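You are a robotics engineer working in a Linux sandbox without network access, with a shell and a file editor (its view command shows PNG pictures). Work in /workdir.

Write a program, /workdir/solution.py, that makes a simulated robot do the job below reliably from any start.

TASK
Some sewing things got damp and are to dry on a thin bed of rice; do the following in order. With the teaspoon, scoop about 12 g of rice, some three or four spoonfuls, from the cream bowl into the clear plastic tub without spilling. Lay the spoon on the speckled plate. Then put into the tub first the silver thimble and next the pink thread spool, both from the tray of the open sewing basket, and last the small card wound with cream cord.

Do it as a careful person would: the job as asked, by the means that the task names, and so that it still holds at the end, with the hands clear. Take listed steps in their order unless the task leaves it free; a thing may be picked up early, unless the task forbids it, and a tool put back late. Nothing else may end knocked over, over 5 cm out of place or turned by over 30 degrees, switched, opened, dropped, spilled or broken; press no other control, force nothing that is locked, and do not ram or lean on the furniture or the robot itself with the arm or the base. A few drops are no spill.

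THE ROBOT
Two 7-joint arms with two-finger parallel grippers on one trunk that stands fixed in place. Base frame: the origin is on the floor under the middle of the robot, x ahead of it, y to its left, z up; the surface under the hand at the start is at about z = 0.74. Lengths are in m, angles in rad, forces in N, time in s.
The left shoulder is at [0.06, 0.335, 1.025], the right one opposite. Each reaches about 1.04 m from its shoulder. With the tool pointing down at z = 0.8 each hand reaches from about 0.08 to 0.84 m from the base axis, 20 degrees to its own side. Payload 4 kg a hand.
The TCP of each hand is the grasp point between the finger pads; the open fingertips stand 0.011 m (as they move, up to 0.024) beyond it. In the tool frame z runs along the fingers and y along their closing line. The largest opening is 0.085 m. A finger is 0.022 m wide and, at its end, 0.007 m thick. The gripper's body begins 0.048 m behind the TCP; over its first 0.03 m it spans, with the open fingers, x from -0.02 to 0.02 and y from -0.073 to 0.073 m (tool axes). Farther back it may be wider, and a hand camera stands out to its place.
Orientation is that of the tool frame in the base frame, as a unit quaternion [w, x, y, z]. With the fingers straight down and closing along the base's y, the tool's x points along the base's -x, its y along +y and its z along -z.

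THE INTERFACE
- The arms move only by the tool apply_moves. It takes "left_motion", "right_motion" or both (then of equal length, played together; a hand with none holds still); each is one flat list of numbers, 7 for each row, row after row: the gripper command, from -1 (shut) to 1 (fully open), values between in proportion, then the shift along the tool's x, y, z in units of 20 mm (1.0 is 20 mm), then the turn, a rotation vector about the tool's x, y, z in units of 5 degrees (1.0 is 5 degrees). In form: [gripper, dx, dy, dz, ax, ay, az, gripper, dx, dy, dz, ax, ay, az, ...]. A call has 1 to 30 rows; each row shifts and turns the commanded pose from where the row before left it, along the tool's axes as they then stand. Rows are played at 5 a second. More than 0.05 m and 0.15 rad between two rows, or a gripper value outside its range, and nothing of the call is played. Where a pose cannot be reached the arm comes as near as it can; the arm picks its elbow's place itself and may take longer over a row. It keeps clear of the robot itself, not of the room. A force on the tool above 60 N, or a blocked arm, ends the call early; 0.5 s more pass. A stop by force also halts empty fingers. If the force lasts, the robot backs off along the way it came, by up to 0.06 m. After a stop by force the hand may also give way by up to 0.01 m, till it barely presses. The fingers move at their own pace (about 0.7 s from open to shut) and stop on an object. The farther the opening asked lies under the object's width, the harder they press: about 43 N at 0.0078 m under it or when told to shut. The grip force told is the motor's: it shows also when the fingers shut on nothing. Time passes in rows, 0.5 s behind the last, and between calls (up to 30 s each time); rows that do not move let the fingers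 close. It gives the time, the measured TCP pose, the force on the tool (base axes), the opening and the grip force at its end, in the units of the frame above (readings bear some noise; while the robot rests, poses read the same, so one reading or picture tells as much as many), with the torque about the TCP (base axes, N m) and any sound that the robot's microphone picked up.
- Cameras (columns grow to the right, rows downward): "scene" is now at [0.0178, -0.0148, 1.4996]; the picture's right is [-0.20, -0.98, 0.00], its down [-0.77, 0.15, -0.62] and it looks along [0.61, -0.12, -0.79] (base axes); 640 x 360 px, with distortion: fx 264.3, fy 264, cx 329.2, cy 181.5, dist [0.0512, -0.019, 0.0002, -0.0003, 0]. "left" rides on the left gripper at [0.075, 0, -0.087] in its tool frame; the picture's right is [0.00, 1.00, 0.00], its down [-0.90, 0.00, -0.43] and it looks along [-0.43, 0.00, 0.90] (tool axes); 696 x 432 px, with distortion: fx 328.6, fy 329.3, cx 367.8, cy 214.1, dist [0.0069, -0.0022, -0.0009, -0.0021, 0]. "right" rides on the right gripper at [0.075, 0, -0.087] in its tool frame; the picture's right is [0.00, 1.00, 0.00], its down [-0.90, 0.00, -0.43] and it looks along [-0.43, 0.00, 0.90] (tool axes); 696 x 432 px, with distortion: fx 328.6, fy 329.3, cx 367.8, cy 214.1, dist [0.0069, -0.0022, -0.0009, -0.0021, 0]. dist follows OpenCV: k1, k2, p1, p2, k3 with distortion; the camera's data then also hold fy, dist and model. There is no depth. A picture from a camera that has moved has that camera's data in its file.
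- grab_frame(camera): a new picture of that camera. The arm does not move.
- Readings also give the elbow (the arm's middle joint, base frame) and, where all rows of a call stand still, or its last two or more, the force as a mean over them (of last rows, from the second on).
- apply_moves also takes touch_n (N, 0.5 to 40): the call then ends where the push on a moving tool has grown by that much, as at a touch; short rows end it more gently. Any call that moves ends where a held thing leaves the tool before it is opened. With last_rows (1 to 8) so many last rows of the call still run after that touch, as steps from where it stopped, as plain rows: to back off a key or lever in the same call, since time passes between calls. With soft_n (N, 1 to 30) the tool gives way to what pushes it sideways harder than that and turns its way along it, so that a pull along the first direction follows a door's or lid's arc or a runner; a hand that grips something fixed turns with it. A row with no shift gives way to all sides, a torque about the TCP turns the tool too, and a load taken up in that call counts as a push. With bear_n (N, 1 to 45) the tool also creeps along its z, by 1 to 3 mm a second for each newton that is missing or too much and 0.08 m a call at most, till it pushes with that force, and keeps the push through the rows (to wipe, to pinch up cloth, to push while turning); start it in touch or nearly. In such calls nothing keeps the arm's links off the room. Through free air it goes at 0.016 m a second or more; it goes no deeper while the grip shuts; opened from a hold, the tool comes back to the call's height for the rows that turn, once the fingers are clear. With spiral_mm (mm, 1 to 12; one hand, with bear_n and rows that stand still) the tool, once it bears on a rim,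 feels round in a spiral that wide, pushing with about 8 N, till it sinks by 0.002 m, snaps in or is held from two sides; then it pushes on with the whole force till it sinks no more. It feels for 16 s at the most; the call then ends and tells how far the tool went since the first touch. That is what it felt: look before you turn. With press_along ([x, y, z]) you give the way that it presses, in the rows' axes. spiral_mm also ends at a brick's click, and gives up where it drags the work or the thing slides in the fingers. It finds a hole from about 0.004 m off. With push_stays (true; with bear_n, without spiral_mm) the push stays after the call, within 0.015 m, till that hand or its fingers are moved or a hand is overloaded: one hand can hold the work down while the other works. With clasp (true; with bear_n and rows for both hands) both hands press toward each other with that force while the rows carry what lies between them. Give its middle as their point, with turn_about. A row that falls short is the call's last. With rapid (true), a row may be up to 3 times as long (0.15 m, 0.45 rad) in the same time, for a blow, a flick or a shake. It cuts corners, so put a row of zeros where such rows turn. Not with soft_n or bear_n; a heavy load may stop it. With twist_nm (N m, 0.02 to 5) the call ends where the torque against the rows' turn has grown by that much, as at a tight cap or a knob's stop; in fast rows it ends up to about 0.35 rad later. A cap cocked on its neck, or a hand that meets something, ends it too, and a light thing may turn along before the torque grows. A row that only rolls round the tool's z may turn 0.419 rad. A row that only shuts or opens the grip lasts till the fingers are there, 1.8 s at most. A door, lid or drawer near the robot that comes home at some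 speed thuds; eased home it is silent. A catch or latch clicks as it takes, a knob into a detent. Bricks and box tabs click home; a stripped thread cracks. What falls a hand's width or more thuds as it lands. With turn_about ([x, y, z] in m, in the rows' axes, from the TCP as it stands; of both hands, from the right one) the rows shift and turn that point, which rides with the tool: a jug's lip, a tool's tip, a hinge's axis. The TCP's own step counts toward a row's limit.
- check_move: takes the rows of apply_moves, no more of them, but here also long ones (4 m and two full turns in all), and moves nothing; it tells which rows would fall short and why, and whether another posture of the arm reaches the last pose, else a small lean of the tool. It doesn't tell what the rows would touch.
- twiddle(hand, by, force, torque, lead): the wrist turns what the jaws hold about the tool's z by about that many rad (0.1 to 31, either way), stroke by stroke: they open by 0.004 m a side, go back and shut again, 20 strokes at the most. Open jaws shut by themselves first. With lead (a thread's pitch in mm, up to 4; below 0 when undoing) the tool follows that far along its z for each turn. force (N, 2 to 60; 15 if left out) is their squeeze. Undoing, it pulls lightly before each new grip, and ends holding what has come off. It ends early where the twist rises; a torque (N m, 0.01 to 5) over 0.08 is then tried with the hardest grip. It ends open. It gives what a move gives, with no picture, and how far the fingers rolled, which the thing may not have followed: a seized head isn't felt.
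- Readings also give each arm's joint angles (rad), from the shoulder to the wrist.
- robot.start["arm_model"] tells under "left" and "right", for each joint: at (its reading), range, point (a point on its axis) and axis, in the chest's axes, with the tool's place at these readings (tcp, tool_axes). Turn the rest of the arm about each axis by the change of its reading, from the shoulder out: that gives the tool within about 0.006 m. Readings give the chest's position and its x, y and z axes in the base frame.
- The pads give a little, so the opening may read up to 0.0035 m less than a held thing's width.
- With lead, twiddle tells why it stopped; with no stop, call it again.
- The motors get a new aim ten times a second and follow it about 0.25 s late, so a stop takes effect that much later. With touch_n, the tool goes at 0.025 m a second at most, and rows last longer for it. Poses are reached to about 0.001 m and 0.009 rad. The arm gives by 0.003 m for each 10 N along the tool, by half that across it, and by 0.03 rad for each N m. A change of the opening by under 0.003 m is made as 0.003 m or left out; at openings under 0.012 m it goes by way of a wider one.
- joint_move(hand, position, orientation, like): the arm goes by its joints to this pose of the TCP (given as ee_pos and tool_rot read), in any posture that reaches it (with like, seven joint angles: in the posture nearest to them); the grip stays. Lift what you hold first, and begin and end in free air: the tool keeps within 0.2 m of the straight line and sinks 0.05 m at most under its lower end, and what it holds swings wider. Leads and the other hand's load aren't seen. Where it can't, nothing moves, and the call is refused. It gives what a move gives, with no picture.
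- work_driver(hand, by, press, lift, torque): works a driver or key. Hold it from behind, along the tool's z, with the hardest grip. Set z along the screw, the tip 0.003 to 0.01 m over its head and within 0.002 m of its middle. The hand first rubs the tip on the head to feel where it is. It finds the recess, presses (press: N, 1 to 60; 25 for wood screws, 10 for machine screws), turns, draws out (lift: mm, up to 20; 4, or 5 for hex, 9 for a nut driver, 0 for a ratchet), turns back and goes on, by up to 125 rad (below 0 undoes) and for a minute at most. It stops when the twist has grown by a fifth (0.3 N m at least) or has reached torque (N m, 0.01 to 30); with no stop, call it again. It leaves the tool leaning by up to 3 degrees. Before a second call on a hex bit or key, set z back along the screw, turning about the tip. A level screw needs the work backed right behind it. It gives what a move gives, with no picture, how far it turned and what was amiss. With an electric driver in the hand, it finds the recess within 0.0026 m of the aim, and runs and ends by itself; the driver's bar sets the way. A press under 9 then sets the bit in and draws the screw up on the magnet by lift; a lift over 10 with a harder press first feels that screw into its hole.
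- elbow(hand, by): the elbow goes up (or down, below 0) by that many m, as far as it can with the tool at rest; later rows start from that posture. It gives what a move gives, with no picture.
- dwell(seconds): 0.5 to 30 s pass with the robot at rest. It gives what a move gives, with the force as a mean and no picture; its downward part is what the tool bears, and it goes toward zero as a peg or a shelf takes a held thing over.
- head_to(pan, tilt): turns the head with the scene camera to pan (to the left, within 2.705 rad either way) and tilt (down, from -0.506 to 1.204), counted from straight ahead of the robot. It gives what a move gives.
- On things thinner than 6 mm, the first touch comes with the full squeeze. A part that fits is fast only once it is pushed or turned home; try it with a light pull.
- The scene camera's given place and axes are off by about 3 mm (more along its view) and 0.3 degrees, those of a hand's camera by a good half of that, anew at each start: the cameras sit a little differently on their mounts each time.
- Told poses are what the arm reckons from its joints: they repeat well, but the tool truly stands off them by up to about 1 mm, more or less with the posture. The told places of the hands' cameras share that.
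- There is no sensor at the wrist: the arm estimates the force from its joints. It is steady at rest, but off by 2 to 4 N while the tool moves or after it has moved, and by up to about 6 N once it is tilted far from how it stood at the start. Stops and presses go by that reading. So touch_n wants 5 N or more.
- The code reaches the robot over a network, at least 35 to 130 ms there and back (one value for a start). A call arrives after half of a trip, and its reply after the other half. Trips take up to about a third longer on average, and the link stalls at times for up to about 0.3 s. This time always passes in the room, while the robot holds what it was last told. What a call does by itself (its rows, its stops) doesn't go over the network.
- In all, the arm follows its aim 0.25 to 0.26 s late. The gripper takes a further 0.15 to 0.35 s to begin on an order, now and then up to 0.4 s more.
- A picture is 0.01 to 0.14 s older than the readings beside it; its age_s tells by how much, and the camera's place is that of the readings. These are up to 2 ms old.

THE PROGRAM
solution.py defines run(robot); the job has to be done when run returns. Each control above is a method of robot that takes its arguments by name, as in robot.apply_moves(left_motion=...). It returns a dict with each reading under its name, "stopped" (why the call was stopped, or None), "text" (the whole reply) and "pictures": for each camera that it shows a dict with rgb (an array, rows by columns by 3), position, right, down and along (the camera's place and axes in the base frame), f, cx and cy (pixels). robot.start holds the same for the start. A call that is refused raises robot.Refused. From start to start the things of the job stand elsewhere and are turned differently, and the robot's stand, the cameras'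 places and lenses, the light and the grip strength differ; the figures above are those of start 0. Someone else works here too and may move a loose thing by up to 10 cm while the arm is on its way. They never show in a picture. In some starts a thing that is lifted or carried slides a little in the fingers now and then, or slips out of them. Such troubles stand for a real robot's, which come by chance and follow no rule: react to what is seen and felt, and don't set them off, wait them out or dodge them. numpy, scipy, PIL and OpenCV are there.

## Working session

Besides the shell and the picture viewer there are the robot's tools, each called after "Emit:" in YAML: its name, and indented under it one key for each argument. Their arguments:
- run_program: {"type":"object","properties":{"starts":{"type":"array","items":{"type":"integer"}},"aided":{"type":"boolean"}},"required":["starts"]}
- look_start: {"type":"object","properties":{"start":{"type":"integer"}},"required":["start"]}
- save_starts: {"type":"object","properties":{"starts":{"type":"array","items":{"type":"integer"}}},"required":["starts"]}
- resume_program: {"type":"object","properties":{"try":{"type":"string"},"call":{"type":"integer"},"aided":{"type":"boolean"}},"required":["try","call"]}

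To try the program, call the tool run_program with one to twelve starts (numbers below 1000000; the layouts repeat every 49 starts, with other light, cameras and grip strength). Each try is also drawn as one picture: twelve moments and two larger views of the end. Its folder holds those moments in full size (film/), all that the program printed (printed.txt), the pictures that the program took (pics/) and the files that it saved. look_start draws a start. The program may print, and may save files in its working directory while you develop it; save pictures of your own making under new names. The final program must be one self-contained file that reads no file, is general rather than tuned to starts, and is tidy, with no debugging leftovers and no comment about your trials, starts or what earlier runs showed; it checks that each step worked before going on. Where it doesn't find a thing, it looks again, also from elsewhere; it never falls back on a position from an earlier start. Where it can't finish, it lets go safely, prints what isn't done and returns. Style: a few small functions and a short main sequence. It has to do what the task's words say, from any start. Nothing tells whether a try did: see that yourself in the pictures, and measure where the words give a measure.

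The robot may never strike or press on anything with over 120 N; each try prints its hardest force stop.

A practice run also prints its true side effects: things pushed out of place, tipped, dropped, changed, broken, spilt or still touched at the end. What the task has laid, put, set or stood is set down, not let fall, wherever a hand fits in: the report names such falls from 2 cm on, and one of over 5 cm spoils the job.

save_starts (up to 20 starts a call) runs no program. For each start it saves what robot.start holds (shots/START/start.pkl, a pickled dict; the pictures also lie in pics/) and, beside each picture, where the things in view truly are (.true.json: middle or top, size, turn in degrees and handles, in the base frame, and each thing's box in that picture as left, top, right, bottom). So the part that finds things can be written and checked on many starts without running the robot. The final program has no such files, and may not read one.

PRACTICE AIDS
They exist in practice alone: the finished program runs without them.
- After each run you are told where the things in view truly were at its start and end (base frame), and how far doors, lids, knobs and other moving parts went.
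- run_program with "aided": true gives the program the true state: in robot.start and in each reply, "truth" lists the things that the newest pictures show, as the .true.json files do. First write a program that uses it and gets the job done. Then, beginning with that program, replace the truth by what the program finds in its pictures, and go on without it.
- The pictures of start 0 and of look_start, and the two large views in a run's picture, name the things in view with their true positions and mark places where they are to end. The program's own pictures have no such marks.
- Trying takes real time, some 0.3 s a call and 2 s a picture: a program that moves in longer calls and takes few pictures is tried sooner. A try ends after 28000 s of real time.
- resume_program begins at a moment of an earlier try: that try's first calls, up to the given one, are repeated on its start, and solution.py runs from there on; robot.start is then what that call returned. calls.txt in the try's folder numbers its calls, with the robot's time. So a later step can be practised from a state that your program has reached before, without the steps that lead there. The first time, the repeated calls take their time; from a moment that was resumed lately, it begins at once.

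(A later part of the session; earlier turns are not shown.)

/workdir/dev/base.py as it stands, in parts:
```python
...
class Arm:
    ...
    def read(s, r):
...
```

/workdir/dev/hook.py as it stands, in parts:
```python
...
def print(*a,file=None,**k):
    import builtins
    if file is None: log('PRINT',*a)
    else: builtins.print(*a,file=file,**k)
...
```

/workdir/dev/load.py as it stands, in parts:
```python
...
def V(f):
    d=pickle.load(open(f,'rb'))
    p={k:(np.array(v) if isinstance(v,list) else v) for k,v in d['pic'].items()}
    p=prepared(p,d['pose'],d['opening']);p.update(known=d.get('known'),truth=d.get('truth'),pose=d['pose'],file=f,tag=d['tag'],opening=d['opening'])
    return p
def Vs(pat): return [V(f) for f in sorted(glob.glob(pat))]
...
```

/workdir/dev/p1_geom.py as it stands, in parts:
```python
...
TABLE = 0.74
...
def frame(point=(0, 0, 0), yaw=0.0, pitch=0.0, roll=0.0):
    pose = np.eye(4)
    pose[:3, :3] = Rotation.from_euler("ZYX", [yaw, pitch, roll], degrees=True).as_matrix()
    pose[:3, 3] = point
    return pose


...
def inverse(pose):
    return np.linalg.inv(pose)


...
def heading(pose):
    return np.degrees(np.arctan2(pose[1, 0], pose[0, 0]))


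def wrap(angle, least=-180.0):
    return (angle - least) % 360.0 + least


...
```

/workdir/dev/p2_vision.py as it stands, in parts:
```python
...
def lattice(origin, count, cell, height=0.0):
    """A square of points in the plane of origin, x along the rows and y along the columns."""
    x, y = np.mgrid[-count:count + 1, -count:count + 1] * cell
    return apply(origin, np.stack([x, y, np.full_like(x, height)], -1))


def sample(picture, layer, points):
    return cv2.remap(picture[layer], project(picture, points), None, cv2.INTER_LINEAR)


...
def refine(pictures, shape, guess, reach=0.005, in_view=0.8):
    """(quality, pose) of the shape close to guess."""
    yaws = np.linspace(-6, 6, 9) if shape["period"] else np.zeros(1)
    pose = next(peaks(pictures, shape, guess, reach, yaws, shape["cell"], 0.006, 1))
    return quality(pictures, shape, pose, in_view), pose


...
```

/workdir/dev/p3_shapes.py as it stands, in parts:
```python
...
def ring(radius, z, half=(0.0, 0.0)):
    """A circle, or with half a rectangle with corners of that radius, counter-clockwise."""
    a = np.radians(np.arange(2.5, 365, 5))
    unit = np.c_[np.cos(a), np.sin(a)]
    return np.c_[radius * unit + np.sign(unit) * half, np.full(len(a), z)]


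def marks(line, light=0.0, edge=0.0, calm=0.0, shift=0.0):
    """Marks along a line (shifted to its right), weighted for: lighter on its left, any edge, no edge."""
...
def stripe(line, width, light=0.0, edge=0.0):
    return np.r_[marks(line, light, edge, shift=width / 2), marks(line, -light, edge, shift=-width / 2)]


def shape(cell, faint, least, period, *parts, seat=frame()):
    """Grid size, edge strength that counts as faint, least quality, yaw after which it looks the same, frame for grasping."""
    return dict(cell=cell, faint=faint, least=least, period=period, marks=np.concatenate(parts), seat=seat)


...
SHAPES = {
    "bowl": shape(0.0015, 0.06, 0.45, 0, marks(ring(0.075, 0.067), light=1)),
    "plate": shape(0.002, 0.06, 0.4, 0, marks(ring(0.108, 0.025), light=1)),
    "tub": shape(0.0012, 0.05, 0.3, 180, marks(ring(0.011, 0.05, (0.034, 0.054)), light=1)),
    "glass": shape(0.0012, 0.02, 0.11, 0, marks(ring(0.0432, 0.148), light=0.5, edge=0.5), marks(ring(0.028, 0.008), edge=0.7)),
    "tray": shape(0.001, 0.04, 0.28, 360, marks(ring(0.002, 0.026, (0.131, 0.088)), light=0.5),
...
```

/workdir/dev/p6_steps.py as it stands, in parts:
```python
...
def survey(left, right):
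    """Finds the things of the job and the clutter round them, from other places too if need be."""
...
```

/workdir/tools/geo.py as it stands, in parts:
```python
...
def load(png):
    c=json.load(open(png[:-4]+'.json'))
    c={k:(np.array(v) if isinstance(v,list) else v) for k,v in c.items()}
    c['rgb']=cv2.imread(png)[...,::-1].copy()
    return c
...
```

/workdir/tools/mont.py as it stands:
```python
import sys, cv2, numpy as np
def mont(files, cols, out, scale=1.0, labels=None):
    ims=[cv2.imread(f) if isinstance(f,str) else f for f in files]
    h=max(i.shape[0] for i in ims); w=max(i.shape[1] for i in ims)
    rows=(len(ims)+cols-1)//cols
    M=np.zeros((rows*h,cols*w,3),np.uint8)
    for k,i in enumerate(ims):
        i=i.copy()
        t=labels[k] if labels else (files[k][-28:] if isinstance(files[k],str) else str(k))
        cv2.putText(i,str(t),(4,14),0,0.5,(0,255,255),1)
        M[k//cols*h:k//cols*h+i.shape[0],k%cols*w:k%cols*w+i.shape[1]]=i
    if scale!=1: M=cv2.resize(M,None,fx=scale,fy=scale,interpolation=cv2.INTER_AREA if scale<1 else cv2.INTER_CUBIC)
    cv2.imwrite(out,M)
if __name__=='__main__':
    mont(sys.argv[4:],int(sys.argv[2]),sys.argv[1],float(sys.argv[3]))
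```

```bash
cd /workdir; ls runs/036_start66 | head -200 | tr '\n' ' '; cat tools/vp.py; cat tools/sum.py; cat tools/setdown.py
```

```text
calls.txt film film.png log.txt pics printed.txt solution.py v00_survey.pkl v01_survey.pkl v02_survey.pkl v03_survey.pkl v04_survey.pkl v05_survey.pkl v06_survey.pkl v07_survey.pkl v08_survey.pkl v09_survey.pkl v100_look_for_thimble.pkl v101_look_for_thimble.pkl v102_look_for_thimble.pkl v103_pick_thimble.pkl v104_pick_thimble.pkl v105_put_in_tub_thimble.pkl v106_check_laid_thimble_thimble_tub.pkl v107_look_for_spool.pkl v108_look_for_spool.pkl v109_look_for_spool.pkl v10_survey.pkl v110_pick_spool.pkl v111_pick_spool.pkl v112_put_in_tub_spool.pkl v113_check_laid_spool_spool_tub.pkl v114_look_for_card.pkl v115_look_for_card.pkl v116_look_for_card.pkl v117_look_for_card.pkl v118_look_for_card.pkl v119_look_for_card.pkl v11_survey.pkl v120_look_for_card.pkl v121_look_for_card.pkl v122_look_for_card.pkl v123_pick_card.pkl v124_put_in_tub_card.pkl v125_put_in_tub_card.pkl v12_survey.pkl v13_survey.pkl v14_survey.pkl v15_survey.pkl v16_survey.pkl v17_survey.pkl v18_survey.pkl v19_survey.pkl v20_pick_spoon.pkl v21_scoop.pkl v22_pour_tub.pkl v23_look_into_tub.pkl v24_scoop.pkl v25_pour_tub.pkl v26_look_into_tub.pkl v27_scoop.pkl v28_pour_tub.pkl v29_look_into_tub.pkl v30_look_for_spoon.pkl v31_look_for_spoon.pkl v32_look_for_spoon.pkl v33_pick_spoon.pkl v34_look_into_tub.pkl v35_look_for_spoon.pkl v36_look_for_spoon.pkl v37_look_for_spoon.pkl v38_pick_spoon.pkl v39_pick_spoon.pkl v40_scoop.pkl v41_pour_tub.pkl v42_look_into_tub.pkl v43_look_for_spoon.pkl v44_look_for_spoon.pkl v45_look_for_spoon.pkl v46_pick_spoon.pkl v47_pick_spoon.pkl v48_scoop.pkl v49_pour_tub.pkl v50_look_into_tub.pkl v51_look_for_spoon.pkl v52_look_for_spoon.pkl v53_look_for_spoon.pkl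 v54_look_for_spoon.pkl v55_look_for_spoon.pkl v56_look_for_spoon.pkl v57_look_for_spoon.pkl v58_look_for_spoon.pkl v59_look_for_spoon.pkl v60_look_for_spoon.pkl v61_look_for_spoon.pkl v62_look_for_spoon.pkl v63_look_for_spoon.pkl v64_look_for_spoon.pkl v65_look_for_spoon.pkl v66_look_for_spoon.pkl v67_look_for_spoon.pkl v68_look_for_spoon.pkl v69_look_for_spoon.pkl v70_look_for_spoon.pkl v71_look_for_spoon.pkl v72_look_for_spoon.pkl v73_look_for_spoon.pkl v74_look_for_spoon.pkl v75_look_for_spoon.pkl v76_look_for_spoon.pkl v77_look_for_spoon.pkl v78_look_for_spoon.pkl v79_look_for_spoon.pkl v80_look_for_spoon.pkl v81_look_for_spoon.pkl v82_look_for_spoon.pkl v83_look_for_spoon.pkl v84_look_for_spoon.pkl v85_look_for_spoon.pkl v86_look_for_spoon.pkl v87_look_for_spoon.pkl v88_look_for_spoon.pkl v89_look_for_spoon.pkl v90_look_for_spoon.pkl v91_look_for_spoon.pkl v92_look_for_spoon.pkl v93_pick_spoon.pkl v94_look_for_spoon.pkl v95_look_for_spoon.pkl v96_look_for_spoon.pkl v97_pick_spoon.pkl v98_lay_spoon.pkl v99_check_laid_spoon_laidspoon_plate.pkl import sys,pickle,glob,cv2
sys.path.insert(0,'/workdir/tools')
from mont import mont
out,cols,scale=sys.argv[1],int(sys.argv[2]),float(sys.argv[3])
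fs=sys.argv[4:]
mont([pickle.load(open(f,'rb'))['pic']['rgb'][...,::-1].copy() for f in fs],cols,out,scale,[f[-30:] for f in fs])
import sys,re,glob
for d in sorted(sum([glob.glob(a) for a in sys.argv[1:]],[])):
    out=[];last=None
    for l in open(d+'/log.txt'):
        t,_,r=l.strip().partition(' ');r=r.strip();m=None
        if r.startswith('<< rice'): m='g'+r.split()[-1]
        elif r.startswith('<< spoon_slide'): m='s%d'%(1000*float(r.split()[-1]))
        elif r.startswith('<< check_laid 0'): m='UNSEEN'
        elif r.startswith('PRINT'): m='[%d %s]'%(float(t),r[6:].replace('Trouble: the ','')[:28])
        elif r.startswith('>> put_on_table'): m='aside'
        elif r.startswith('>> lay_spoon'): m='|'
        elif r.startswith('CONFIRM') and 'False' in r: m='?'+r.split()[1]+r.split()[3][1:]
        elif r.startswith('FIND') and 'False' in r: m='nofind:'+r.split()[1]
        elif r.startswith('CHECKFAIL'): m='cf'
        elif r.startswith('EXC'): m='EXC'
        elif 'heard' in r: m='thud'
        if m:
            if m==last: out[-1]+='+'
            else: out.append(m)
            last=m
    print(d.split('start')[1],' '.join(out)[:420])
import sys,re,glob
for d in sorted(sum([glob.glob(a) for a in sys.argv[1:]],[])):
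    L=open(d+'/log.txt').read().split('\n');out=[];name=None
    for i,l in enumerate(L):
        if '>> put_in_tub' in l: name=l.split()[-1]
        if name and 'CONFIRM tub True' in l:
            mv=[x for x in L[i+1:i+12] if re.match(r' *[0-9.]+    r ',x)]
            z=[re.search(r'\((\S+) (\S+) (\S+)\)',x).group(3) for x in mv[:3]]
            m=[re.sub(r'.*-> ','',x) for x in L[i+1:i+14] if 'MOVED' in x and {'thimble':'thimble','spool':'spool','card':'card'}[name] in x]
            out.append('%s %s>%s%s %s'%(name[:2],z[0],z[1],'S' if 'stopped' in mv[1] else ' ', re.sub(r'yaw \S+ ','',m[0]) if m else ''))
    print(d[5:],' | '.join(out))
```

```bash
cd /workdir; cat dev/replay.py; cat dev/load.py; python tools/vp.py view/s.png 2 0.9 runs/036_start66/v114* runs/036_start66/v115* runs/036_start66/v113* runs/036_start66/v124*; head -40 runs/036_start66/log.txt | grep -v "^ *[0-9.]*    [lr] "
```

```text
exec(open('/workdir/dev/load.py').read())
class Stub:
    Refused=KeyboardInterrupt
    def __init__(s):
        s.start=pickle.load(open('/workdir/shots/0/start.pkl','rb'));s.r=dict(s.start);s.t=0;s.width=.008
    def apply_moves(s,touch_n=None,**m):
        (key,rows),=m.items();side=key[:-7]
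        P=frame(s.r[side+'_ee_pos']);P[:3,:3]=Rotation.from_quat(np.roll(s.r[side+'_tool_rot'],-1)).as_matrix()
        for row in np.reshape(rows,(-1,7)):
            D=frame(row[1:4]*.02);D[:3,:3]=Rotation.from_rotvec(np.radians(row[4:]*5)).as_matrix();P=P@D;s.t+=.2
        s.put(side,P,(row[0]+1)*.0425 if row[0]>-1 else s.width)
        return dict(s.r,stopped=None)
    def put(s,side,P,gap):
        s.r[side+'_ee_pos']=P[:3,3];s.r[side+'_tool_rot']=np.roll(Rotation.from_matrix(P[:3,:3]).as_quat(),1);s.r[side+'_finger_gap']=gap
    def elbow(s,**k): return dict(s.r)
    def check_move(s,**m): return {'every row is in reach':1}
def room_of(run):
    P=Vs(run+'/v*survey.pkl')[:20];room=Room()
    f=run+'/clutter.npy'
    if not os.path.exists(f): np.save(f,clutter(P))
    room.clutter=np.load(f);room.overview=P[::2]
    d=pickle.load(open(sorted(glob.glob(run+'/v[12][08]_[!s]*'))[0],'rb'))
    for n,p in d['places'].items():
        if n in('thimble','spool'): room.places[n]=p;room.lost.add(n)
        else: room.settle(n,p)
    return room
import sys,pickle,glob,time,os
sys.path.insert(0,'/workdir/tools')
from mont import mont
for _p in sorted(glob.glob('/workdir/dev/p[0-9]_*.py')):
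    exec(compile(open(_p).read(),_p,'exec'))
np.set_printoptions(precision=4,suppress=True,linewidth=170)
NAMES={'bowl':'cereal bowl','tub':'notions tub','plate':'plate','glass':'drinking glass','spoon':'teaspoon','card':'card of piping cord','spool':'thread spool','thimble':'thimble'}
def V(f):
    d=pickle.load(open(f,'rb'))
    p={k:(np.array(v) if isinstance(v,list) else v) for k,v in d['pic'].items()}
    p=prepared(p,d['pose'],d['opening']);p.update(known=d.get('known'),truth=d.get('truth'),pose=d['pose'],file=f,tag=d['tag'],opening=d['opening'])
    return p
def Vs(pat): return [V(f) for f in sorted(glob.glob(pat))]
def overlay(p,sh,pose,zoom=None):
    im=p['rgb'][...,::-1].astype(np.uint8).copy()
    uv=project(p,apply(pose,sh['marks'][sh['marks'][:,6]==0,:3]))
    if zoom:
        c=uv.mean(0);r=max(np.abs(uv-c).max()*1.5,20);s=zoom/2/r
        im=cv2.warpAffine(im,np.float32([[s,0,zoom/2-c[0]*s],[0,s,zoom/2-c[1]*s]]),(zoom,zoom),flags=cv2.INTER_CUBIC)
        uv=(uv-c)*s+zoom/2
    for u,v in uv[::2]:
        cv2.circle(im,(int(round(u)),int(round(v))),1 if zoom else 0,(0,255,0),-1)
    return im
   0.0 >> survey
  55.4 FIND bowl True 0.98 (0 0) cpu 0
  55.4 FIND tub True 0.80 (-2 0) 0 cpu 1
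  55.4 FIND plate True 0.96 (-2 1) cpu 0
  55.4 FIND spoon True 0.52 (-0 0) 0 cpu 4
  55.4 FIND card True 0.54 (0 1) 1 cpu 1
  55.4 FIND glass True 0.34 (0 1) cpu 0
  55.4 FIND tray True 0.61 (1 2) 0 cpu 3
  55.4 >> pick spoon
```

View /workdir/view/s.png

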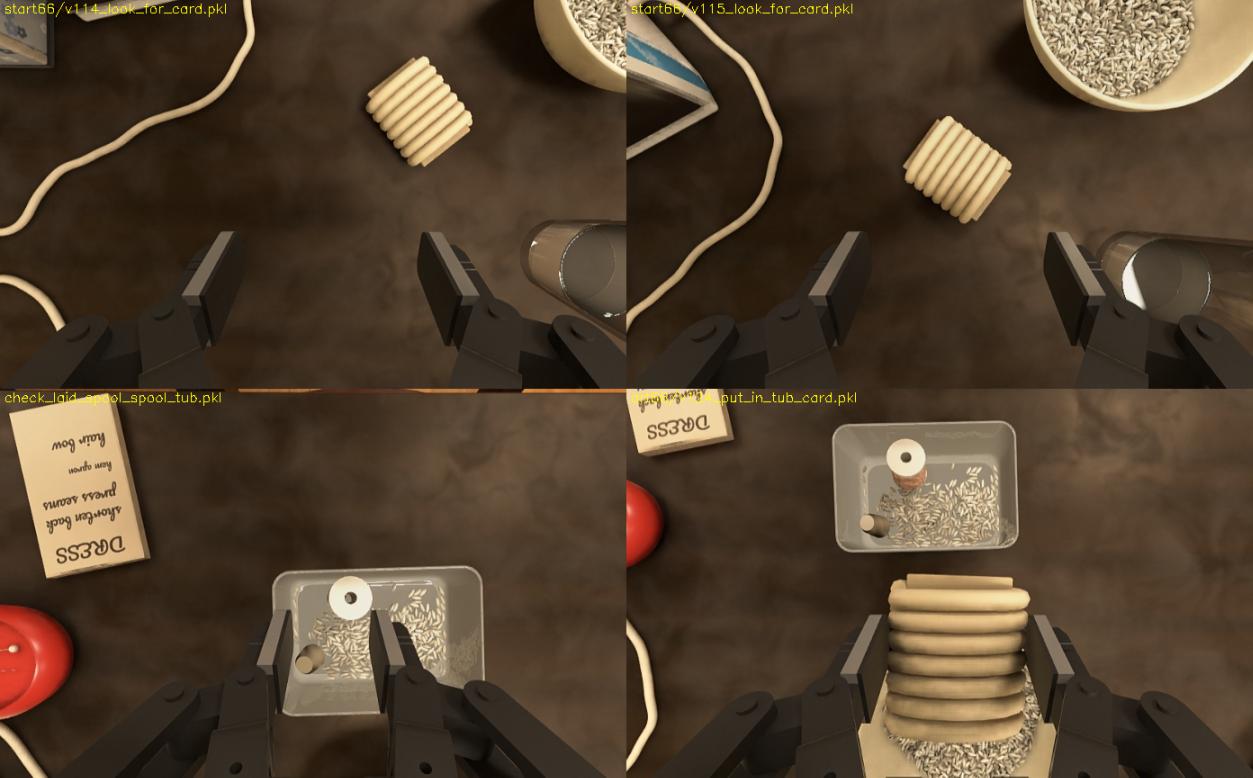

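```bash
cd /workdir; python tools/setdown.py 'runs/036*' 'runs/033*'; awk '/put_in_tub card/{f=1} f' runs/036_start61/log.txt | cut -c1-120 | grep -v "q \[.*\] $" | head -40
```

```text
033_start49 th 850>804  (747 -143 758) tilt 10 | sp 859>815  (785 -138 762) tilt 7 | ca 848>805  (765 -189 762) tilt 4
033_start50 th 848>805  (746 -88 757) tilt 18 | sp 862>816  (789 -90 760) tilt 6 | ca 849>803  (768 -137 763) tilt 2
033_start51 th 851>805  (791 -127 756) tilt 13 | sp 860>816  (832 -138 761) tilt 11 | ca 850>804  (814 -188 764) tilt 6
033_start53 th 849>804  (750 -137 758) tilt 10 | sp 861>814  (785 -138 762) tilt 6 | ca 848>804  (767 -184 764) tilt 6
033_start54 th 849>806  (795 -139 758) tilt 7 | sp 860>815  (832 -137 762) tilt 8 | ca 849>804  (813 -191 762) tilt 6
033_start56 th 851>806  (756 -89 757) tilt 0 | sp 861>817  (792 -88 761) tilt 10 | ca 849>805  (769 -135 763) tilt 4
033_start57 th 852>806  (798 -89 757) tilt 2 | sp 860>815  (833 -89 761) tilt 9 | ca 849>805  (812 -140 765) tilt 4
033_start58 th 850>807  (749 -140 757) tilt 14 | sp 861>814  (789 -143 761) tilt 5 | ca 849>805  (775 -195 763) tilt 6
033_start59 th 851>806  (803 -139 759) tilt 7
033_start69 th 850>805  (800 -87 757) tilt 0 | sp 861>815  (837 -87 761) tilt 7 | ca 849>803  (820 -136 763) tilt 3
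033_start78 th 849>805  (688 -139 756) tilt 12 | sp 860>815  (738 -143 762) tilt 8 | ca 850>804  (719 -203 764) tilt 4
033_start91 th 850>808  (746 -137 758) tilt 19 | sp 861>815  (786 -142 762) tilt 6 | ca 848>805  (765 -190 764) tilt 5
036_start58 th 850>806  (748 -143 757) tilt 16 | sp 859>814  (791 -139 761) tilt 1 | ca 849>804  (771 -192 763) tilt 1
036_start60 th 849>803  (748 -139 758) tilt 15 | sp 860>814  (793 -139 761) tilt 10 | ca 848>804  (770 -189 764) tilt 3
036_start61 th 850>805  (795 -141 758) tilt 27 | sp 860>813  (837 -139 761) tilt 7 | ca 848>807   | ca 849>806   | ca 849>806   | ca 848>803  (811 -193 764) tilt 4
036_start62 th 849>805  (748 -93 758) tilt 7 | sp 860>816  (785 -90 761) tilt 7 | ca 848>805  (765 -144 764) tilt 8
036_start63 th 849>806  (748 -144 757) tilt 1 | sp 859>813  (786 -140 762) tilt 2 | ca 849>804  (764 -195 763) tilt 177
036_start64 th 850>805  (689 -92 757) tilt 2 | sp 859>814  (735 -90 762) tilt 3 | ca 848>804  (720 -143 762) tilt 4
036_start65 th 849>805  (747 -146 757) tilt 15 | sp 859>816  (789 -145 762) tilt 4 | ca 848>804  (767 -199 763) tilt 8
036_start66 th 851>805  (798 -141 758) tilt 10 | sp 860>817  (841 -152 761) tilt 7 | ca 848>817   | ca 848>816  
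036_start67 th 851>806  (696 -137 758) tilt 8 | sp 860>815  (734 -134 761) tilt 10 | ca 848>803  (711 -189 764) tilt 3
036_start68 th 850>804  (746 -144 757) tilt 4 | sp 862>815  (790 -139 761) tilt 10 | ca 847>804  (767 -190 765) tilt 7
036_start70 th 849>806  (747 -143 758) tilt 9 | sp 860>816  (790 -138 762) tilt 11 | ca 848>805  (765 -193 763) tilt 4
036_start71 th 849>805  (698 -89 757) tilt 18 | sp 860>816  (739 -87 761) tilt 8 | ca 847>803  (718 -138 763) tilt 3
 354.3 >> put_in_tub card
 354.3 >> pick card
 359.9 CONFIRM card True 0.67 (-3 5) 1
 370.6 INHAND 54 card off (-6 -1 -0) tilt 1 vs 0
 370.6 CONFIRM tub True 0.56 (-2 1) 1
 374.1    r (800 -189 807) yaw 3 gap 0.0601 elb (412 -276 1250) q [0.2, 1.0, -0.1, 1.1, 0.3, 0.6, -0.3] ['stopped in row
 376.1    r (799 -193 806) yaw 3 gap 0.0601 elb (412 -279 1250) q [0.2, 1.0, -0.1, 1.1, 0.3, 0.6, -0.3] ['stopped in row
 378.1    r (797 -192 807) yaw 3 gap 0.0601 elb (411 -277 1251) q [0.2, 1.0, -0.1, 1.1, 0.3, 0.6, -0.3] ['stopped in row
 380.0    r (803 -188 806) yaw 3 gap 0.0601 elb (414 -276 1246) q [0.2, 1.0, -0.1, 1.1, 0.3, 0.6, -0.3] ['stopped in row
 381.9    r (800 -187 807) yaw 3 gap 0.0601 elb (411 -273 1250) q [0.2, 1.0, -0.1, 1.1, 0.3, 0.6, -0.3] ['stopped in row
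 383.8    r (799 -189 806) yaw 3 gap 0.0601 elb (413 -276 1248) q [0.2, 1.0, -0.1, 1.1, 0.3, 0.6, -0.3] ['stopped in row
 385.1 PRINT Trouble: something is in the way of the card.
 385.1 >> put_in_tub card
 386.7 INHAND 55 card off (-5 -1 -0) tilt 1 vs 0
 386.7 CONFIRM tub True 0.70 (-3 0) -0
 391.5    r (800 -190 806) yaw -0 gap 0.0601 elb (410 -263 1249) q [0.2, 1.0, -0.1, 1.1, 0.2, 0.6, -0.4] ['stopped in ro
 393.4    r (798 -194 806) yaw 0 gap 0.0601 elb (410 -269 1251) q [0.2, 1.0, -0.1, 1.1, 0.2, 0.6, -0.4] ['stopped in row
 395.4    r (796 -192 807) yaw -0 gap 0.0601 elb (407 -263 1252) q [0.2, 1.0, -0.0, 1.1, 0.2, 0.6, -0.4] ['stopped in ro
 397.3    r (801 -188 806) yaw 1 gap 0.0601 elb (411 -264 1247) q [0.2, 1.0, -0.1, 1.1, 0.2, 0.6, -0.4] ['stopped in row
 399.2    r (800 -189 807) yaw -1 gap 0.0601 elb (409 -260 1250) q [0.2, 1.0, -0.0, 1.1, 0.2, 0.6, -0.4] ['stopped in ro
 401.1    r (798 -188 806) yaw 0 gap 0.0601 elb (410 -266 1249) q [0.2, 1.0, -0.1, 1.1, 0.2, 0.6, -0.4] ['stopped in row
 402.2 PRINT Trouble: something is in the way of the card.
 402.2 >> put_in_tub card
 404.6 INHAND 56 card off (-6 -2 -0) tilt 2 vs 0
 404.6 CONFIRM tub True 0.69 (-2 0) -0
 408.4    r (799 -190 806) yaw -3 gap 0.0601 elb (408 -252 1248) q [0.2, 1.0, -0.0, 1.1, 0.2, 0.6, -0.4] ['stopped in ro
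 410.3    r (798 -193 806) yaw -3 gap 0.0601 elb (408 -258 1251) q [0.2, 1.0, -0.0, 1.1, 0.2, 0.6, -0.4] ['stopped in ro
 412.2    r (796 -193 807) yaw -3 gap 0.0601 elb (405 -251 1252) q [0.2, 1.0, 0.0, 1.1, 0.2, 0.6, -0.4] ['stopped in row
 414.2    r (802 -189 806) yaw -3 gap 0.0601 elb (410 -254 1246) q [0.2, 1.0, -0.0, 1.1, 0.2, 0.6, -0.4] ['stopped in ro
 416.2    r (801 -188 807) yaw -3 gap 0.0601 elb (408 -251 1247) q [0.2, 1.0, 0.0, 1.1, 0.2, 0.6, -0.4] ['stopped in row
 418.2    r (799 -188 806) yaw -3 gap 0.0601 elb (407 -252 1250) q [0.2, 1.0, 0.0, 1.1, 0.2, 0.6, -0.4] ['stopped in row
 419.3 PRINT Trouble: something is in the way of the card.
 419.3 >> put_in_tub card
 420.9 INHAND 57 card off (-6 -1 -1) tilt 2 vs 0
 420.9 CONFIRM tub True 0.58 (-1 0) 1
 428.5 MOVED notions tub (818 -173 765) -> (816 -176 765) yaw 87.0 tilt 0
 428.5 MOVED thimble (800 -134 757) -> (797 -137 757) yaw -175.0 tilt 21
 428.5 MOVED thread spool (840 -142 761) -> (838 -145 761) yaw 64.0 tilt 8
 428.5 MOVED card of piping cord (729 -186 873) -> (811 -193 764) yaw -4.0 tilt 4
 431.7 END
```

```bash
cd /workdir; ls runs/036_start61/*card* runs/036_start63/*card*; python tools/vp.py view/s.png 3 0.75 runs/036_start61/*put_in_tub_card* runs/036_start61/*laid_card* runs/036_start63/*laid_card* runs/036_start66/v5[0-2]*
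```

```text
runs/036_start61/v53_pick_card.pkl
runs/036_start61/v54_put_in_tub_card.pkl
runs/036_start61/v55_put_in_tub_card.pkl
runs/036_start61/v56_put_in_tub_card.pkl
runs/036_start61/v57_put_in_tub_card.pkl
runs/036_start61/v58_check_laid_card_card_tub.pkl
runs/036_start63/v50_pick_card.pkl
runs/036_start63/v51_put_in_tub_card.pkl
runs/036_start63/v52_check_laid_card_card_tub.pkl
```

View /workdir/view/s.png

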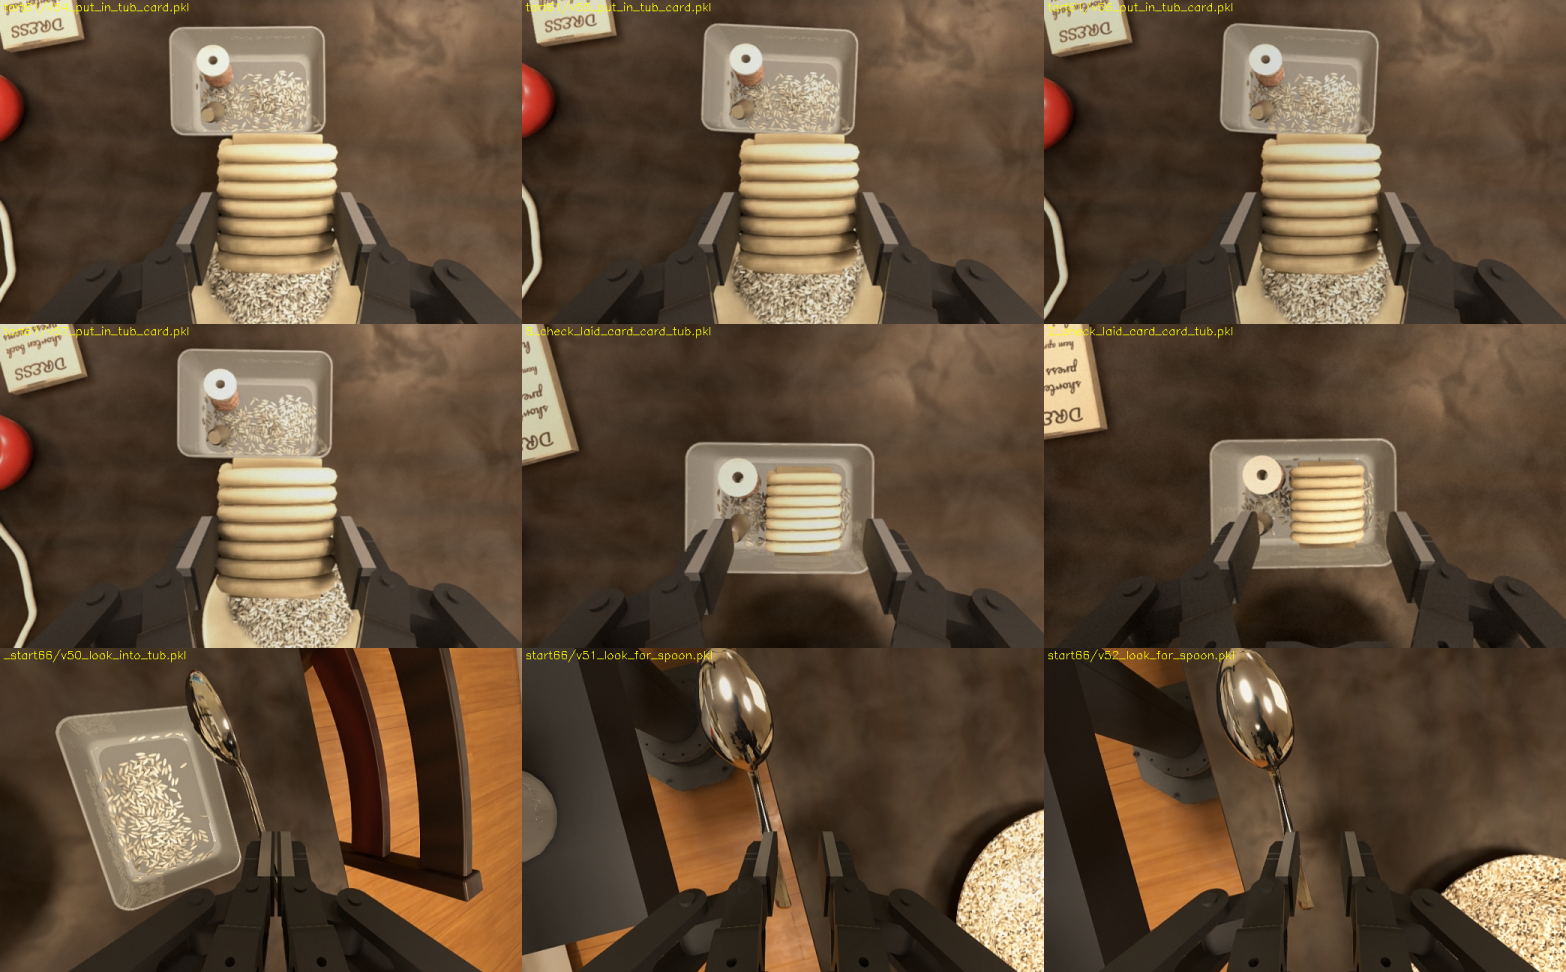

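```bash
cd /workdir; python tools/sum.py 'runs/036*'; grep -v "^ *[0-9.]*    [lr] " runs/036_start71/log.txt | sed -n 9,95p | grep -v "CONFIRM [bt].* True" | cut -c1-110
```

```text
58 g4.7 s2 g7.9 s3 g11.2 | aside+
60 aside g4.7 s9 g7.9 s3 g11.8 | aside+
61 g4.4 s4 g7.5 s1 g11.7 | ?thimble0.05 ?thimble0.03 aside+ [385 Trouble: something is in the] [402 Trouble: something is in the] [419 Trouble: something is in the]
62 ?spoon0.06 aside g4.5 s2 g7.9 s3 g11.5 | ?thimble.08 aside+
63 g4.3 s2 g7.0 s2 g10.9 | aside [297 spool was missed.] aside
64 [88 spoon was missed.] aside g5.2 s3 ?bowl.33 nofind:bowl ?bowl.39 g8.7 s4 g11.4 | aside+
65 [81 spoon slipped out.] g4.3 s4 g4.7 s15 aside g7.6 s8 g8.9 s16 aside g10.2 s2 g11.7 | aside+
66 g4.7 s3 g7.5 s11 g9.9 s17 aside [213 spoon was missed.] g9.0 aside g9.8 s20 aside+ g11.3 | aside [376 spoon slipped out.] | nofind:spoon+++++ [439 spoon is not to be seen.] | nofind:spoon+++++ [510 spoon is not to be seen.] | nofind:spoon s10 aside++ [757 right hand has no room.] [765 right hand has no room.] [771 right hand has no room.] [804 right arm was held up.] [806 right arm was held up.] [809 right arm was he
67 aside g5.0 s2 g8.4 s3 g12.4 | aside+
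68 aside g3.9 s3 g7.4 s3 g10.0 s4 g10.3 s3 g11.4 | cf nofind:spoon [301 The spoon was set down, but ] aside+
70 g4.4 s6 g8.0 s6 g13.0 | cf aside+
71 [85 spoon slipped out.] g0.0 s9 aside g0.0 s16 aside g3.5 s15 aside g6.3 s20 aside g9.8 s7 aside g11.3 | nofind:spoon [480 The spoon was set down, but ] aside+
  60.6 >> pick spoon
  79.7 CONFIRM spoon True 0.47 (-0 2) -1
  85.6 TROUBLE pick the spoon slipped out
  85.6 PRINT Trouble: the spoon slipped out.
  85.6 >> pick spoon
  86.8 >> look_for spoon
  88.5 MOVED teaspoon (346 74 747) -> (343 78 747) yaw -12.0 tilt 13
  92.2 FIND spoon True 0.44 (2 -0) 1 cpu 4
  98.2 CONFIRM spoon True 0.54 (1 -0) 1
 104.4 >> scoop
 107.5 INHAND 25 spoon off (-0 -1 1) tilt 15 vs 0
 122.5 >> pour tub
 126.1 INHAND 26 spoon off (-1 -3 1) tilt 88 vs 0
 136.4 INHAND 27 spoon off (-1 -3 1) tilt 64 vs 25
 136.4 << rice mm2 0 g 0.0
 136.4 << spoon_slide (1 -2 -9) 0.0093
 136.4 >> put_on_table
 147.5 >> pick spoon
 148.8 >> look_for spoon
 150.7 MOVED teaspoon (756 -92 861) -> (561 -379 747) yaw -48.0 tilt 18
 154.4 FIND spoon True 0.33 (-0 2) -0 cpu 4
 160.6 CONFIRM spoon True 0.52 (1 -1) -0
 166.9 >> scoop
 169.9 INHAND 32 spoon off (-1 1 1) tilt 21 vs 0
 184.9 >> pour tub
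 188.5 INHAND 33 spoon off (-2 3 1) tilt 92 vs 0
 198.6 INHAND 34 spoon off (-2 3 1) tilt 117 vs 25
 198.6 << rice mm2 0 g 0.0
 198.6 << spoon_slide (1 1 16) 0.0161
 198.6 >> put_on_table
 209.9 >> pick spoon
 211.1 >> look_for spoon
 213.0 MOVED teaspoon (758 -87 865) -> (572 -359 747) yaw -13.0 tilt 13
 216.8 FIND spoon True 0.38 (2 -0) 1 cpu 4
 222.9 CONFIRM spoon True 0.46 (1 0) 1
 228.8 >> scoop
 231.8 INHAND 39 spoon off (-1 -2 0) tilt 12 vs 0
 246.7 >> pour tub
 250.3 INHAND 40 spoon off (-1 -1 0) tilt 12 vs 0
 260.5 INHAND 41 spoon off (-1 -2 0) tilt 9 vs 25
 260.5 << rice mm2 1114 g 3.5
 260.5 << spoon_slide (4 -1 -15) 0.0156
 260.5 >> put_on_table
 271.5 >> pick spoon
 272.7 >> look_for spoon
 274.6 MOVED teaspoon (756 -91 861) -> (569 -370 747) yaw -33.0 tilt 13
 278.4 FIND spoon True 0.35 (1 -0) -0 cpu 4
 284.6 CONFIRM spoon True 0.37 (1 -1) 1
 290.8 >> scoop
 295.4 INHAND 46 spoon off (-1 -1 -0) tilt 13 vs 0
 310.4 >> pour tub
 314.9 INHAND 47 spoon off (-1 -1 0) tilt 14 vs 0
 324.7 INHAND 48 spoon off (-1 -1 1) tilt 7 vs 25
 324.7 << rice mm2 2001 g 6.3
 324.7 << spoon_slide (3 0 -20) 0.0202
 324.7 >> put_on_table
 336.9 >> pick spoon
 338.1 >> look_for spoon
 340.1 MOVED teaspoon (666 -119 862) -> (561 -378 747) yaw -48.0 tilt 18
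 343.8 FIND spoon True 0.35 (-1 2) -2 cpu 4
 350.2 CONFIRM spoon True 0.44 (1 -1) -2
 356.3 >> scoop
 359.2 INHAND 53 spoon off (-2 2 1) tilt 18 vs 0
 374.2 >> pour tub
 378.8 INHAND 54 spoon off (-2 2 -0) tilt 18 vs 0
 388.9 INHAND 55 spoon off (-2 4 -0) tilt 116 vs 25
 388.9 << rice mm2 3101 g 9.8
 388.9 << spoon_slide (-4 -2 6) 0.0075
 388.9 >> put_on_table
 399.9 >> pick spoon
 401.1 >> look_for spoon
 403.1 MOVED teaspoon (759 -88 862) -> (572 -358 747) yaw -12.0 tilt 13
```

```bash
cd /workdir; cat dev/e9.py; for d in runs/028* runs/033* runs/036*; do echo -n "${d#runs/} "; grep -h -E "FIND card True|CONFIRM card|INHAND [0-9]+ card" $d/log.txt | head -3 | sed -E 's/^ *[0-9.]+ //; s/ cpu.*//; s/(FIND|CONFIRM) card True//; s/INHAND [0-9]+ card//; s/tilt.*//' | tr '\n' '|'; echo; done
```

```text
def drop(arm,spot,rng,roll=0,pitch=0):
    arm.begin([[frame(spot,y,pitch,roll)@arm.grip] for y in sorted(rng.permutation(np.arange(0,360,15)),key=lambda y:abs(wrap(y))>100)],enough=.005)
    name=arm.held;arm.fingers(arm.opening+.02);arm.fingers(0);arm.room.lose(name,(*spot[:2],TABLE))
    learn(arm.robot.grab_frame(camera='scene').get('truth'))

def run(robot):
    learn(robot.start.get('truth'));learn(robot.start.get('truth'))
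    rng=np.random.default_rng(int(KNOWN['teaspoon']['yaw'])%100)
    room=Room();left,right=Arm(robot,'left',room),Arm(robot,'right',room)
    try:
        survey(left,right)
        C=lambda n:room.places[n][:3,3]
        for target,h,roll in (('table',.2,60),('table',.15,-70),('bowl',.18,30),('tub',.12,0),('plate',.1,0),(None,0,0)):
            ok=attempt(robot,take_spoon,left,right)
            if ok: right.look()
            log('TAKEN',ok,'next',target)
            if not ok or not target: break
            spot=(C('bowl')+(0.03,-.2,0) if target=='table' else C(target))+(*rng.uniform(-.03,.03,2),h)
            drop(right,spot,rng,roll)
        clear_hand(right)
    except Exception: log('EXC',traceback.format_exc()[-700:])
028_start18  0.53 (0 -0) 0| 0.80 (-2 -2) 2| off (-1 0 0) |
028_start20  0.55 (-3 -0) 2| 0.70 (-2 2) 0| off (2 -1 0) |
028_start34  0.59 (1 -1) 1| 0.69 (-1 -2) 2| off (1 -1 -0) |
028_start47  0.57 (-3 0) 2| 0.67 (0 1) 1| off (1 -1 1) |
028_start48  0.52 (-5 -1) 1| 0.81 (-0 -2) 1| off (-1 -1 -0) |
028_start52  0.57 (0 0) 0| 0.80 (2 -1) 2| off (-2 0 0) |
028_start55  0.45 (-2 1) 1| 0.85 (0 2) 1| off (2 0 -0) |
028_start58  0.65 (0 0) 0|
033_start49  0.53 (-2 -1) 2| 0.76 (-1 2) 1| off (0 -0 0) |
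033_start50  0.62 (-0 2) 2| 0.78 (2 2) 0| off (-2 -1 -1) |
033_start51  0.55 (-4 -4) 1| 0.79 (-1 2) 1| off (2 -1 1) |
033_start53  0.66 (-1 -2) 2| 0.78 (2 2) 0| off (1 1 -1) |
033_start54  0.53 (-0 -1) 0| 0.71 (-0 0) 0| off (-0 -1 -2) |
033_start56  0.59 (-2 3) 2| 0.67 (0 3) 3| off (-2 -1 -0) |
033_start57  0.36 (-2 -3) 1| 0.33 (-2 -3) -0| 0.40 (-2 -3) 3|
033_start58  0.65 (0 0) 0| 0.70 (1 -2) 2| 0.81 (2 -1) 4|
033_start59  0.48 (0 -2) 0|
033_start69  0.59 (-1 -1) 2| 0.68 (-0 0) 0| off (0 -1 -1) |
033_start78  0.56 (5 -5) -0| 0.72 (2 -5) 1| off (3 0 0) |
033_start91  0.52 (0 -2) 1| 0.84 (0 -2) 1| off (-2 1 0) |
036_start58  0.64 (0 0) 0| 0.69 (1 -2) 2| off (1 0 -1) |
036_start60  0.61 (0 4) 1| 0.78 (-0 -0) 2| off (-1 -0 0) |
036_start61  0.54 (-0 -1) 1| 0.67 (-3 5) 1| off (-6 -1 -0) |
036_start62  0.58 (-0 -2) -0| 0.77 (-0 -2) 1| off (2 0 -1) |
036_start63  0.62 (3 2) 2| 0.76 (3 -2) 1| off (-3 -1 -0) |
036_start64  0.65 (0 -4) 1| 0.67 (-2 -5) 2| off (6 -1 -0) |
036_start65  0.37 (3 -0) 2| 0.80 (-1 -5) 1| off (-4 1 0) |
036_start66  0.54 (0 1) 1| 0.69 (-0 1) 2| 0.37 (9 -11) 1|
036_start67  0.49 (0 -3) 0| 0.81 (0 2) 2| off (2 -2 -1) |
036_start68  0.52 (-1 -1) 0| 0.79 (0 -1) 0| off (2 -0 0) |
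036_start70  0.39 (4 -1) -0| 0.76 (3 -1) 1| off (-2 0 1) |
036_start71  0.53 (0 0) 1| 0.74 (-1 -0) 2| off (-1 1 -2) |
```

```bash
cd /workdir; cat > dev/t70.py <<'E'
exec(open('/workdir/dev/load.py').read())
ims=[];names=[]
for r in ('036_start61','036_start64','036_start65','036_start63','033_start78','036_start71','033_start50','036_start62'):
    f=sorted(glob.glob('runs/%s/*pick_card.pkl'%r))[-1];p=V(f);t=p['known']['card of piping cord']
    P=frame((*t['centre'][:2],TABLE),t['yaw'])
    im=sample(p,'rgb',lattice(P,150,.0003,.02))[::-1,::-1,::-1].astype(np.uint8).copy()
    for d in (-100,0,100): cv2.line(im,(0,150+d),(20,150+d),(0,255,0));cv2.line(im,(280,150+d),(300,150+d),(0,255,0));cv2.line(im,(150+d,0),(150+d,20),(0,255,0))
    ims.append(im);names.append(r[4:]+' %d'%wrap(heading(p['pose'])-t['yaw']));print(t)
mont(ims,4,'view/s.png',1.2,names)
E
python dev/t70.py | cut -c1-200 | head -3
```

```text
{'name': 'card of piping cord', 'centre': [0.6, 0.028, 0.755], 'size': [0.07, 0.06, 0.03], 'yaw': 110.0, 'tilt': 0, 'foot_top_z': [0.74, 0.77]}
{'name': 'card of piping cord', 'centre': [0.425, 0.084, 0.755], 'size': [0.07, 0.06, 0.03], 'yaw': 62.0, 'tilt': 0, 'foot_top_z': [0.74, 0.77]}
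{'name': 'card of piping cord', 'centre': [0.43, 0.076, 0.755], 'size': [0.07, 0.06, 0.03], 'yaw': 113.0, 'tilt': 0, 'foot_top_z': [0.74, 0.77]}
```

View /workdir/view/s.png

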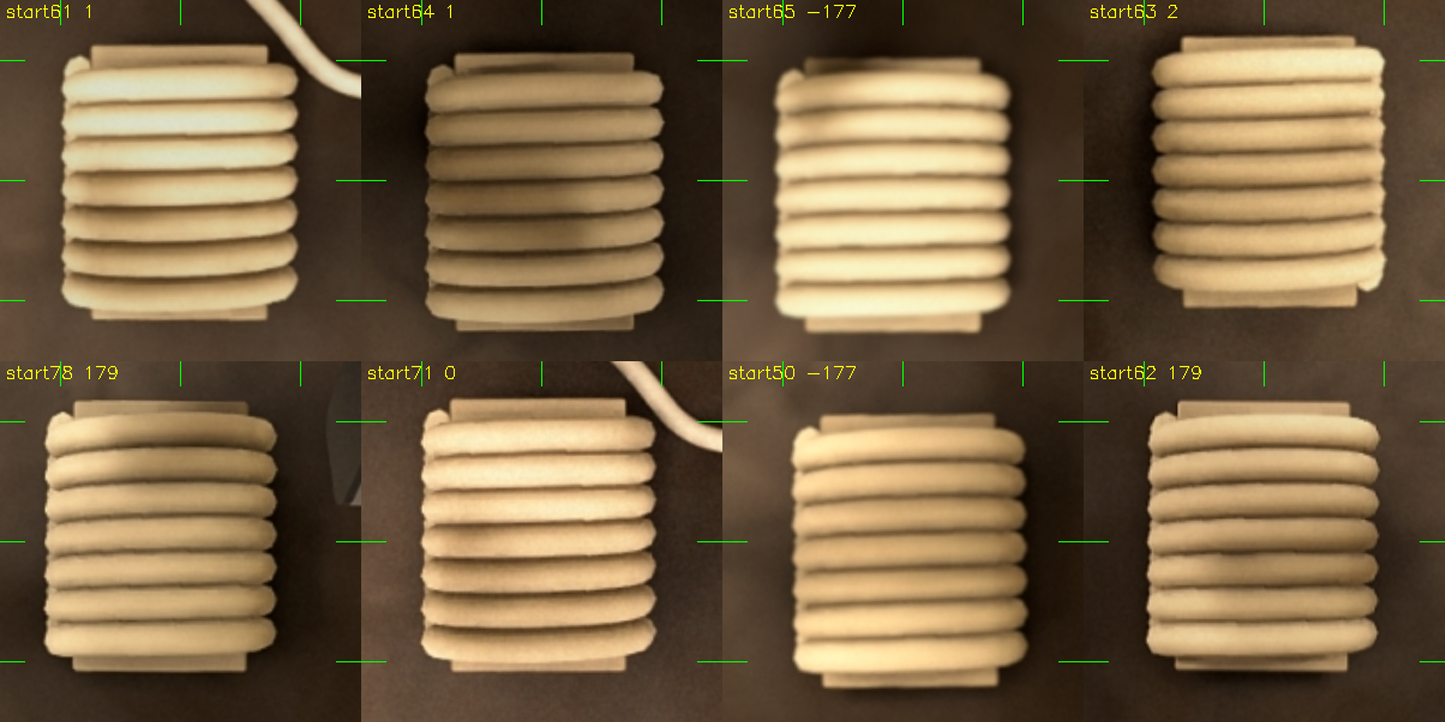

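```bash
cd /workdir; cat > dev/t71.py <<'E'
exec(open('/workdir/dev/load.py').read())
G=lambda w,h=.02:[stripe([(x, -h, 0.028), (x, h, 0.028)], 0.0035, -w) for x in np.arange(-2.5, 3) * 0.0086]
CARD=np.array([(35,-22),(35,22),(29.5,22),(29.5,29.5),(-29.5,29.5),(-29.5,22),(-35,22),(-35,-22),(-29.5,-22),(-29.5,-29.5),(29.5,-29.5),(29.5,-22),(35,-22)])/1000
M={'old':SHAPES['card'],
 'tabs':shape(.001,.06,.2,180,marks(np.c_[CARD,np.full(13,.016)],light=1),*G(.4)),
 'tabs.25':shape(.001,.06,.2,180,marks(np.c_[CARD,np.full(13,.016)],light=1),*G(.25)),
 'rect':shape(.001,.06,.2,180,marks(ring(.012,.016,(.023,.0178)),light=1),*G(.3)),
 'rect8':shape(.001,.06,.2,180,marks(ring(.008,.016,(.0268,.0217)),light=1),*G(.3)),
}
E={k:[] for k in M};E2={k:[] for k in M}
for d in sorted(glob.glob('runs/028*')+glob.glob('runs/033*')+glob.glob('runs/036*')):
    fs=sorted(glob.glob(d+'/*pick_card.pkl'))
    if not fs: continue
    p=V(fs[-1]);t=p['known']['card of piping cord'];P=frame((*t['centre'][:2],TABLE),t['yaw'])
    S=Vs(d+'/v*survey.pkl')[8:20:2]
    for k,sh in M.items():
        q,pose=refine([p],sh,P,.008,.4);e=inverse(P)@pose;E[k].append((q,*(1000*e[:2,3]),heading(e)))
        t0=S[0]['known'].get('card of piping cord') or t
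        q,pose=refine(S,sh,P,.008);e=inverse(P)@pose;E2[k].append((q,*(1000*e[:2,3]),heading(e)))
for EE in (E,E2):
  for k,e in EE.items():
    e=np.array(e);print(k,len(e),'q min/med %.2f %.2f'%(e[:,0].min(),np.median(e[:,0])),'x rms/max %.1f %.1f'%(e[:,1].std(),abs(e[:,1]).max()),'y %.1f %.1f'%(e[:,2].std(),abs(e[:,2]).max()),'yaw %.1f %.1f'%(e[:,3].mean(),e[:,3].std()))
E
OMP_NUM_THREADS=1 python dev/t71.py
```

```text
old 30 q min/med 0.66 0.75 x rms/max 1.9 5.0 y 1.6 5.0 yaw 1.4 0.4
tabs 30 q min/med 0.72 0.85 x rms/max 1.8 4.0 y 1.6 5.0 yaw 0.7 0.7
tabs.25 30 q min/med 0.72 0.85 x rms/max 1.8 4.0 y 1.6 5.0 yaw 0.6 0.7
rect 30 q min/med 0.62 0.86 x rms/max 1.8 4.0 y 1.6 5.0 yaw 1.2 0.6
rect8 30 q min/med 0.56 0.83 x rms/max 1.8 4.0 y 1.5 5.0 yaw 0.8 0.8
old 30 q min/med 0.20 0.57 x rms/max 2.0 6.0 y 2.3 6.0 yaw 1.2 1.0
tabs 30 q min/med 0.21 0.68 x rms/max 2.1 6.0 y 2.4 6.0 yaw 1.1 0.9
tabs.25 30 q min/med 0.21 0.69 x rms/max 2.2 7.0 y 2.4 6.0 yaw 1.0 1.0
rect 30 q min/med 0.21 0.69 x rms/max 2.3 7.0 y 2.4 7.0 yaw 1.2 0.8
rect8 30 q min/med 0.21 0.66 x rms/max 2.3 7.0 y 2.3 7.0 yaw 0.4 0.9
```

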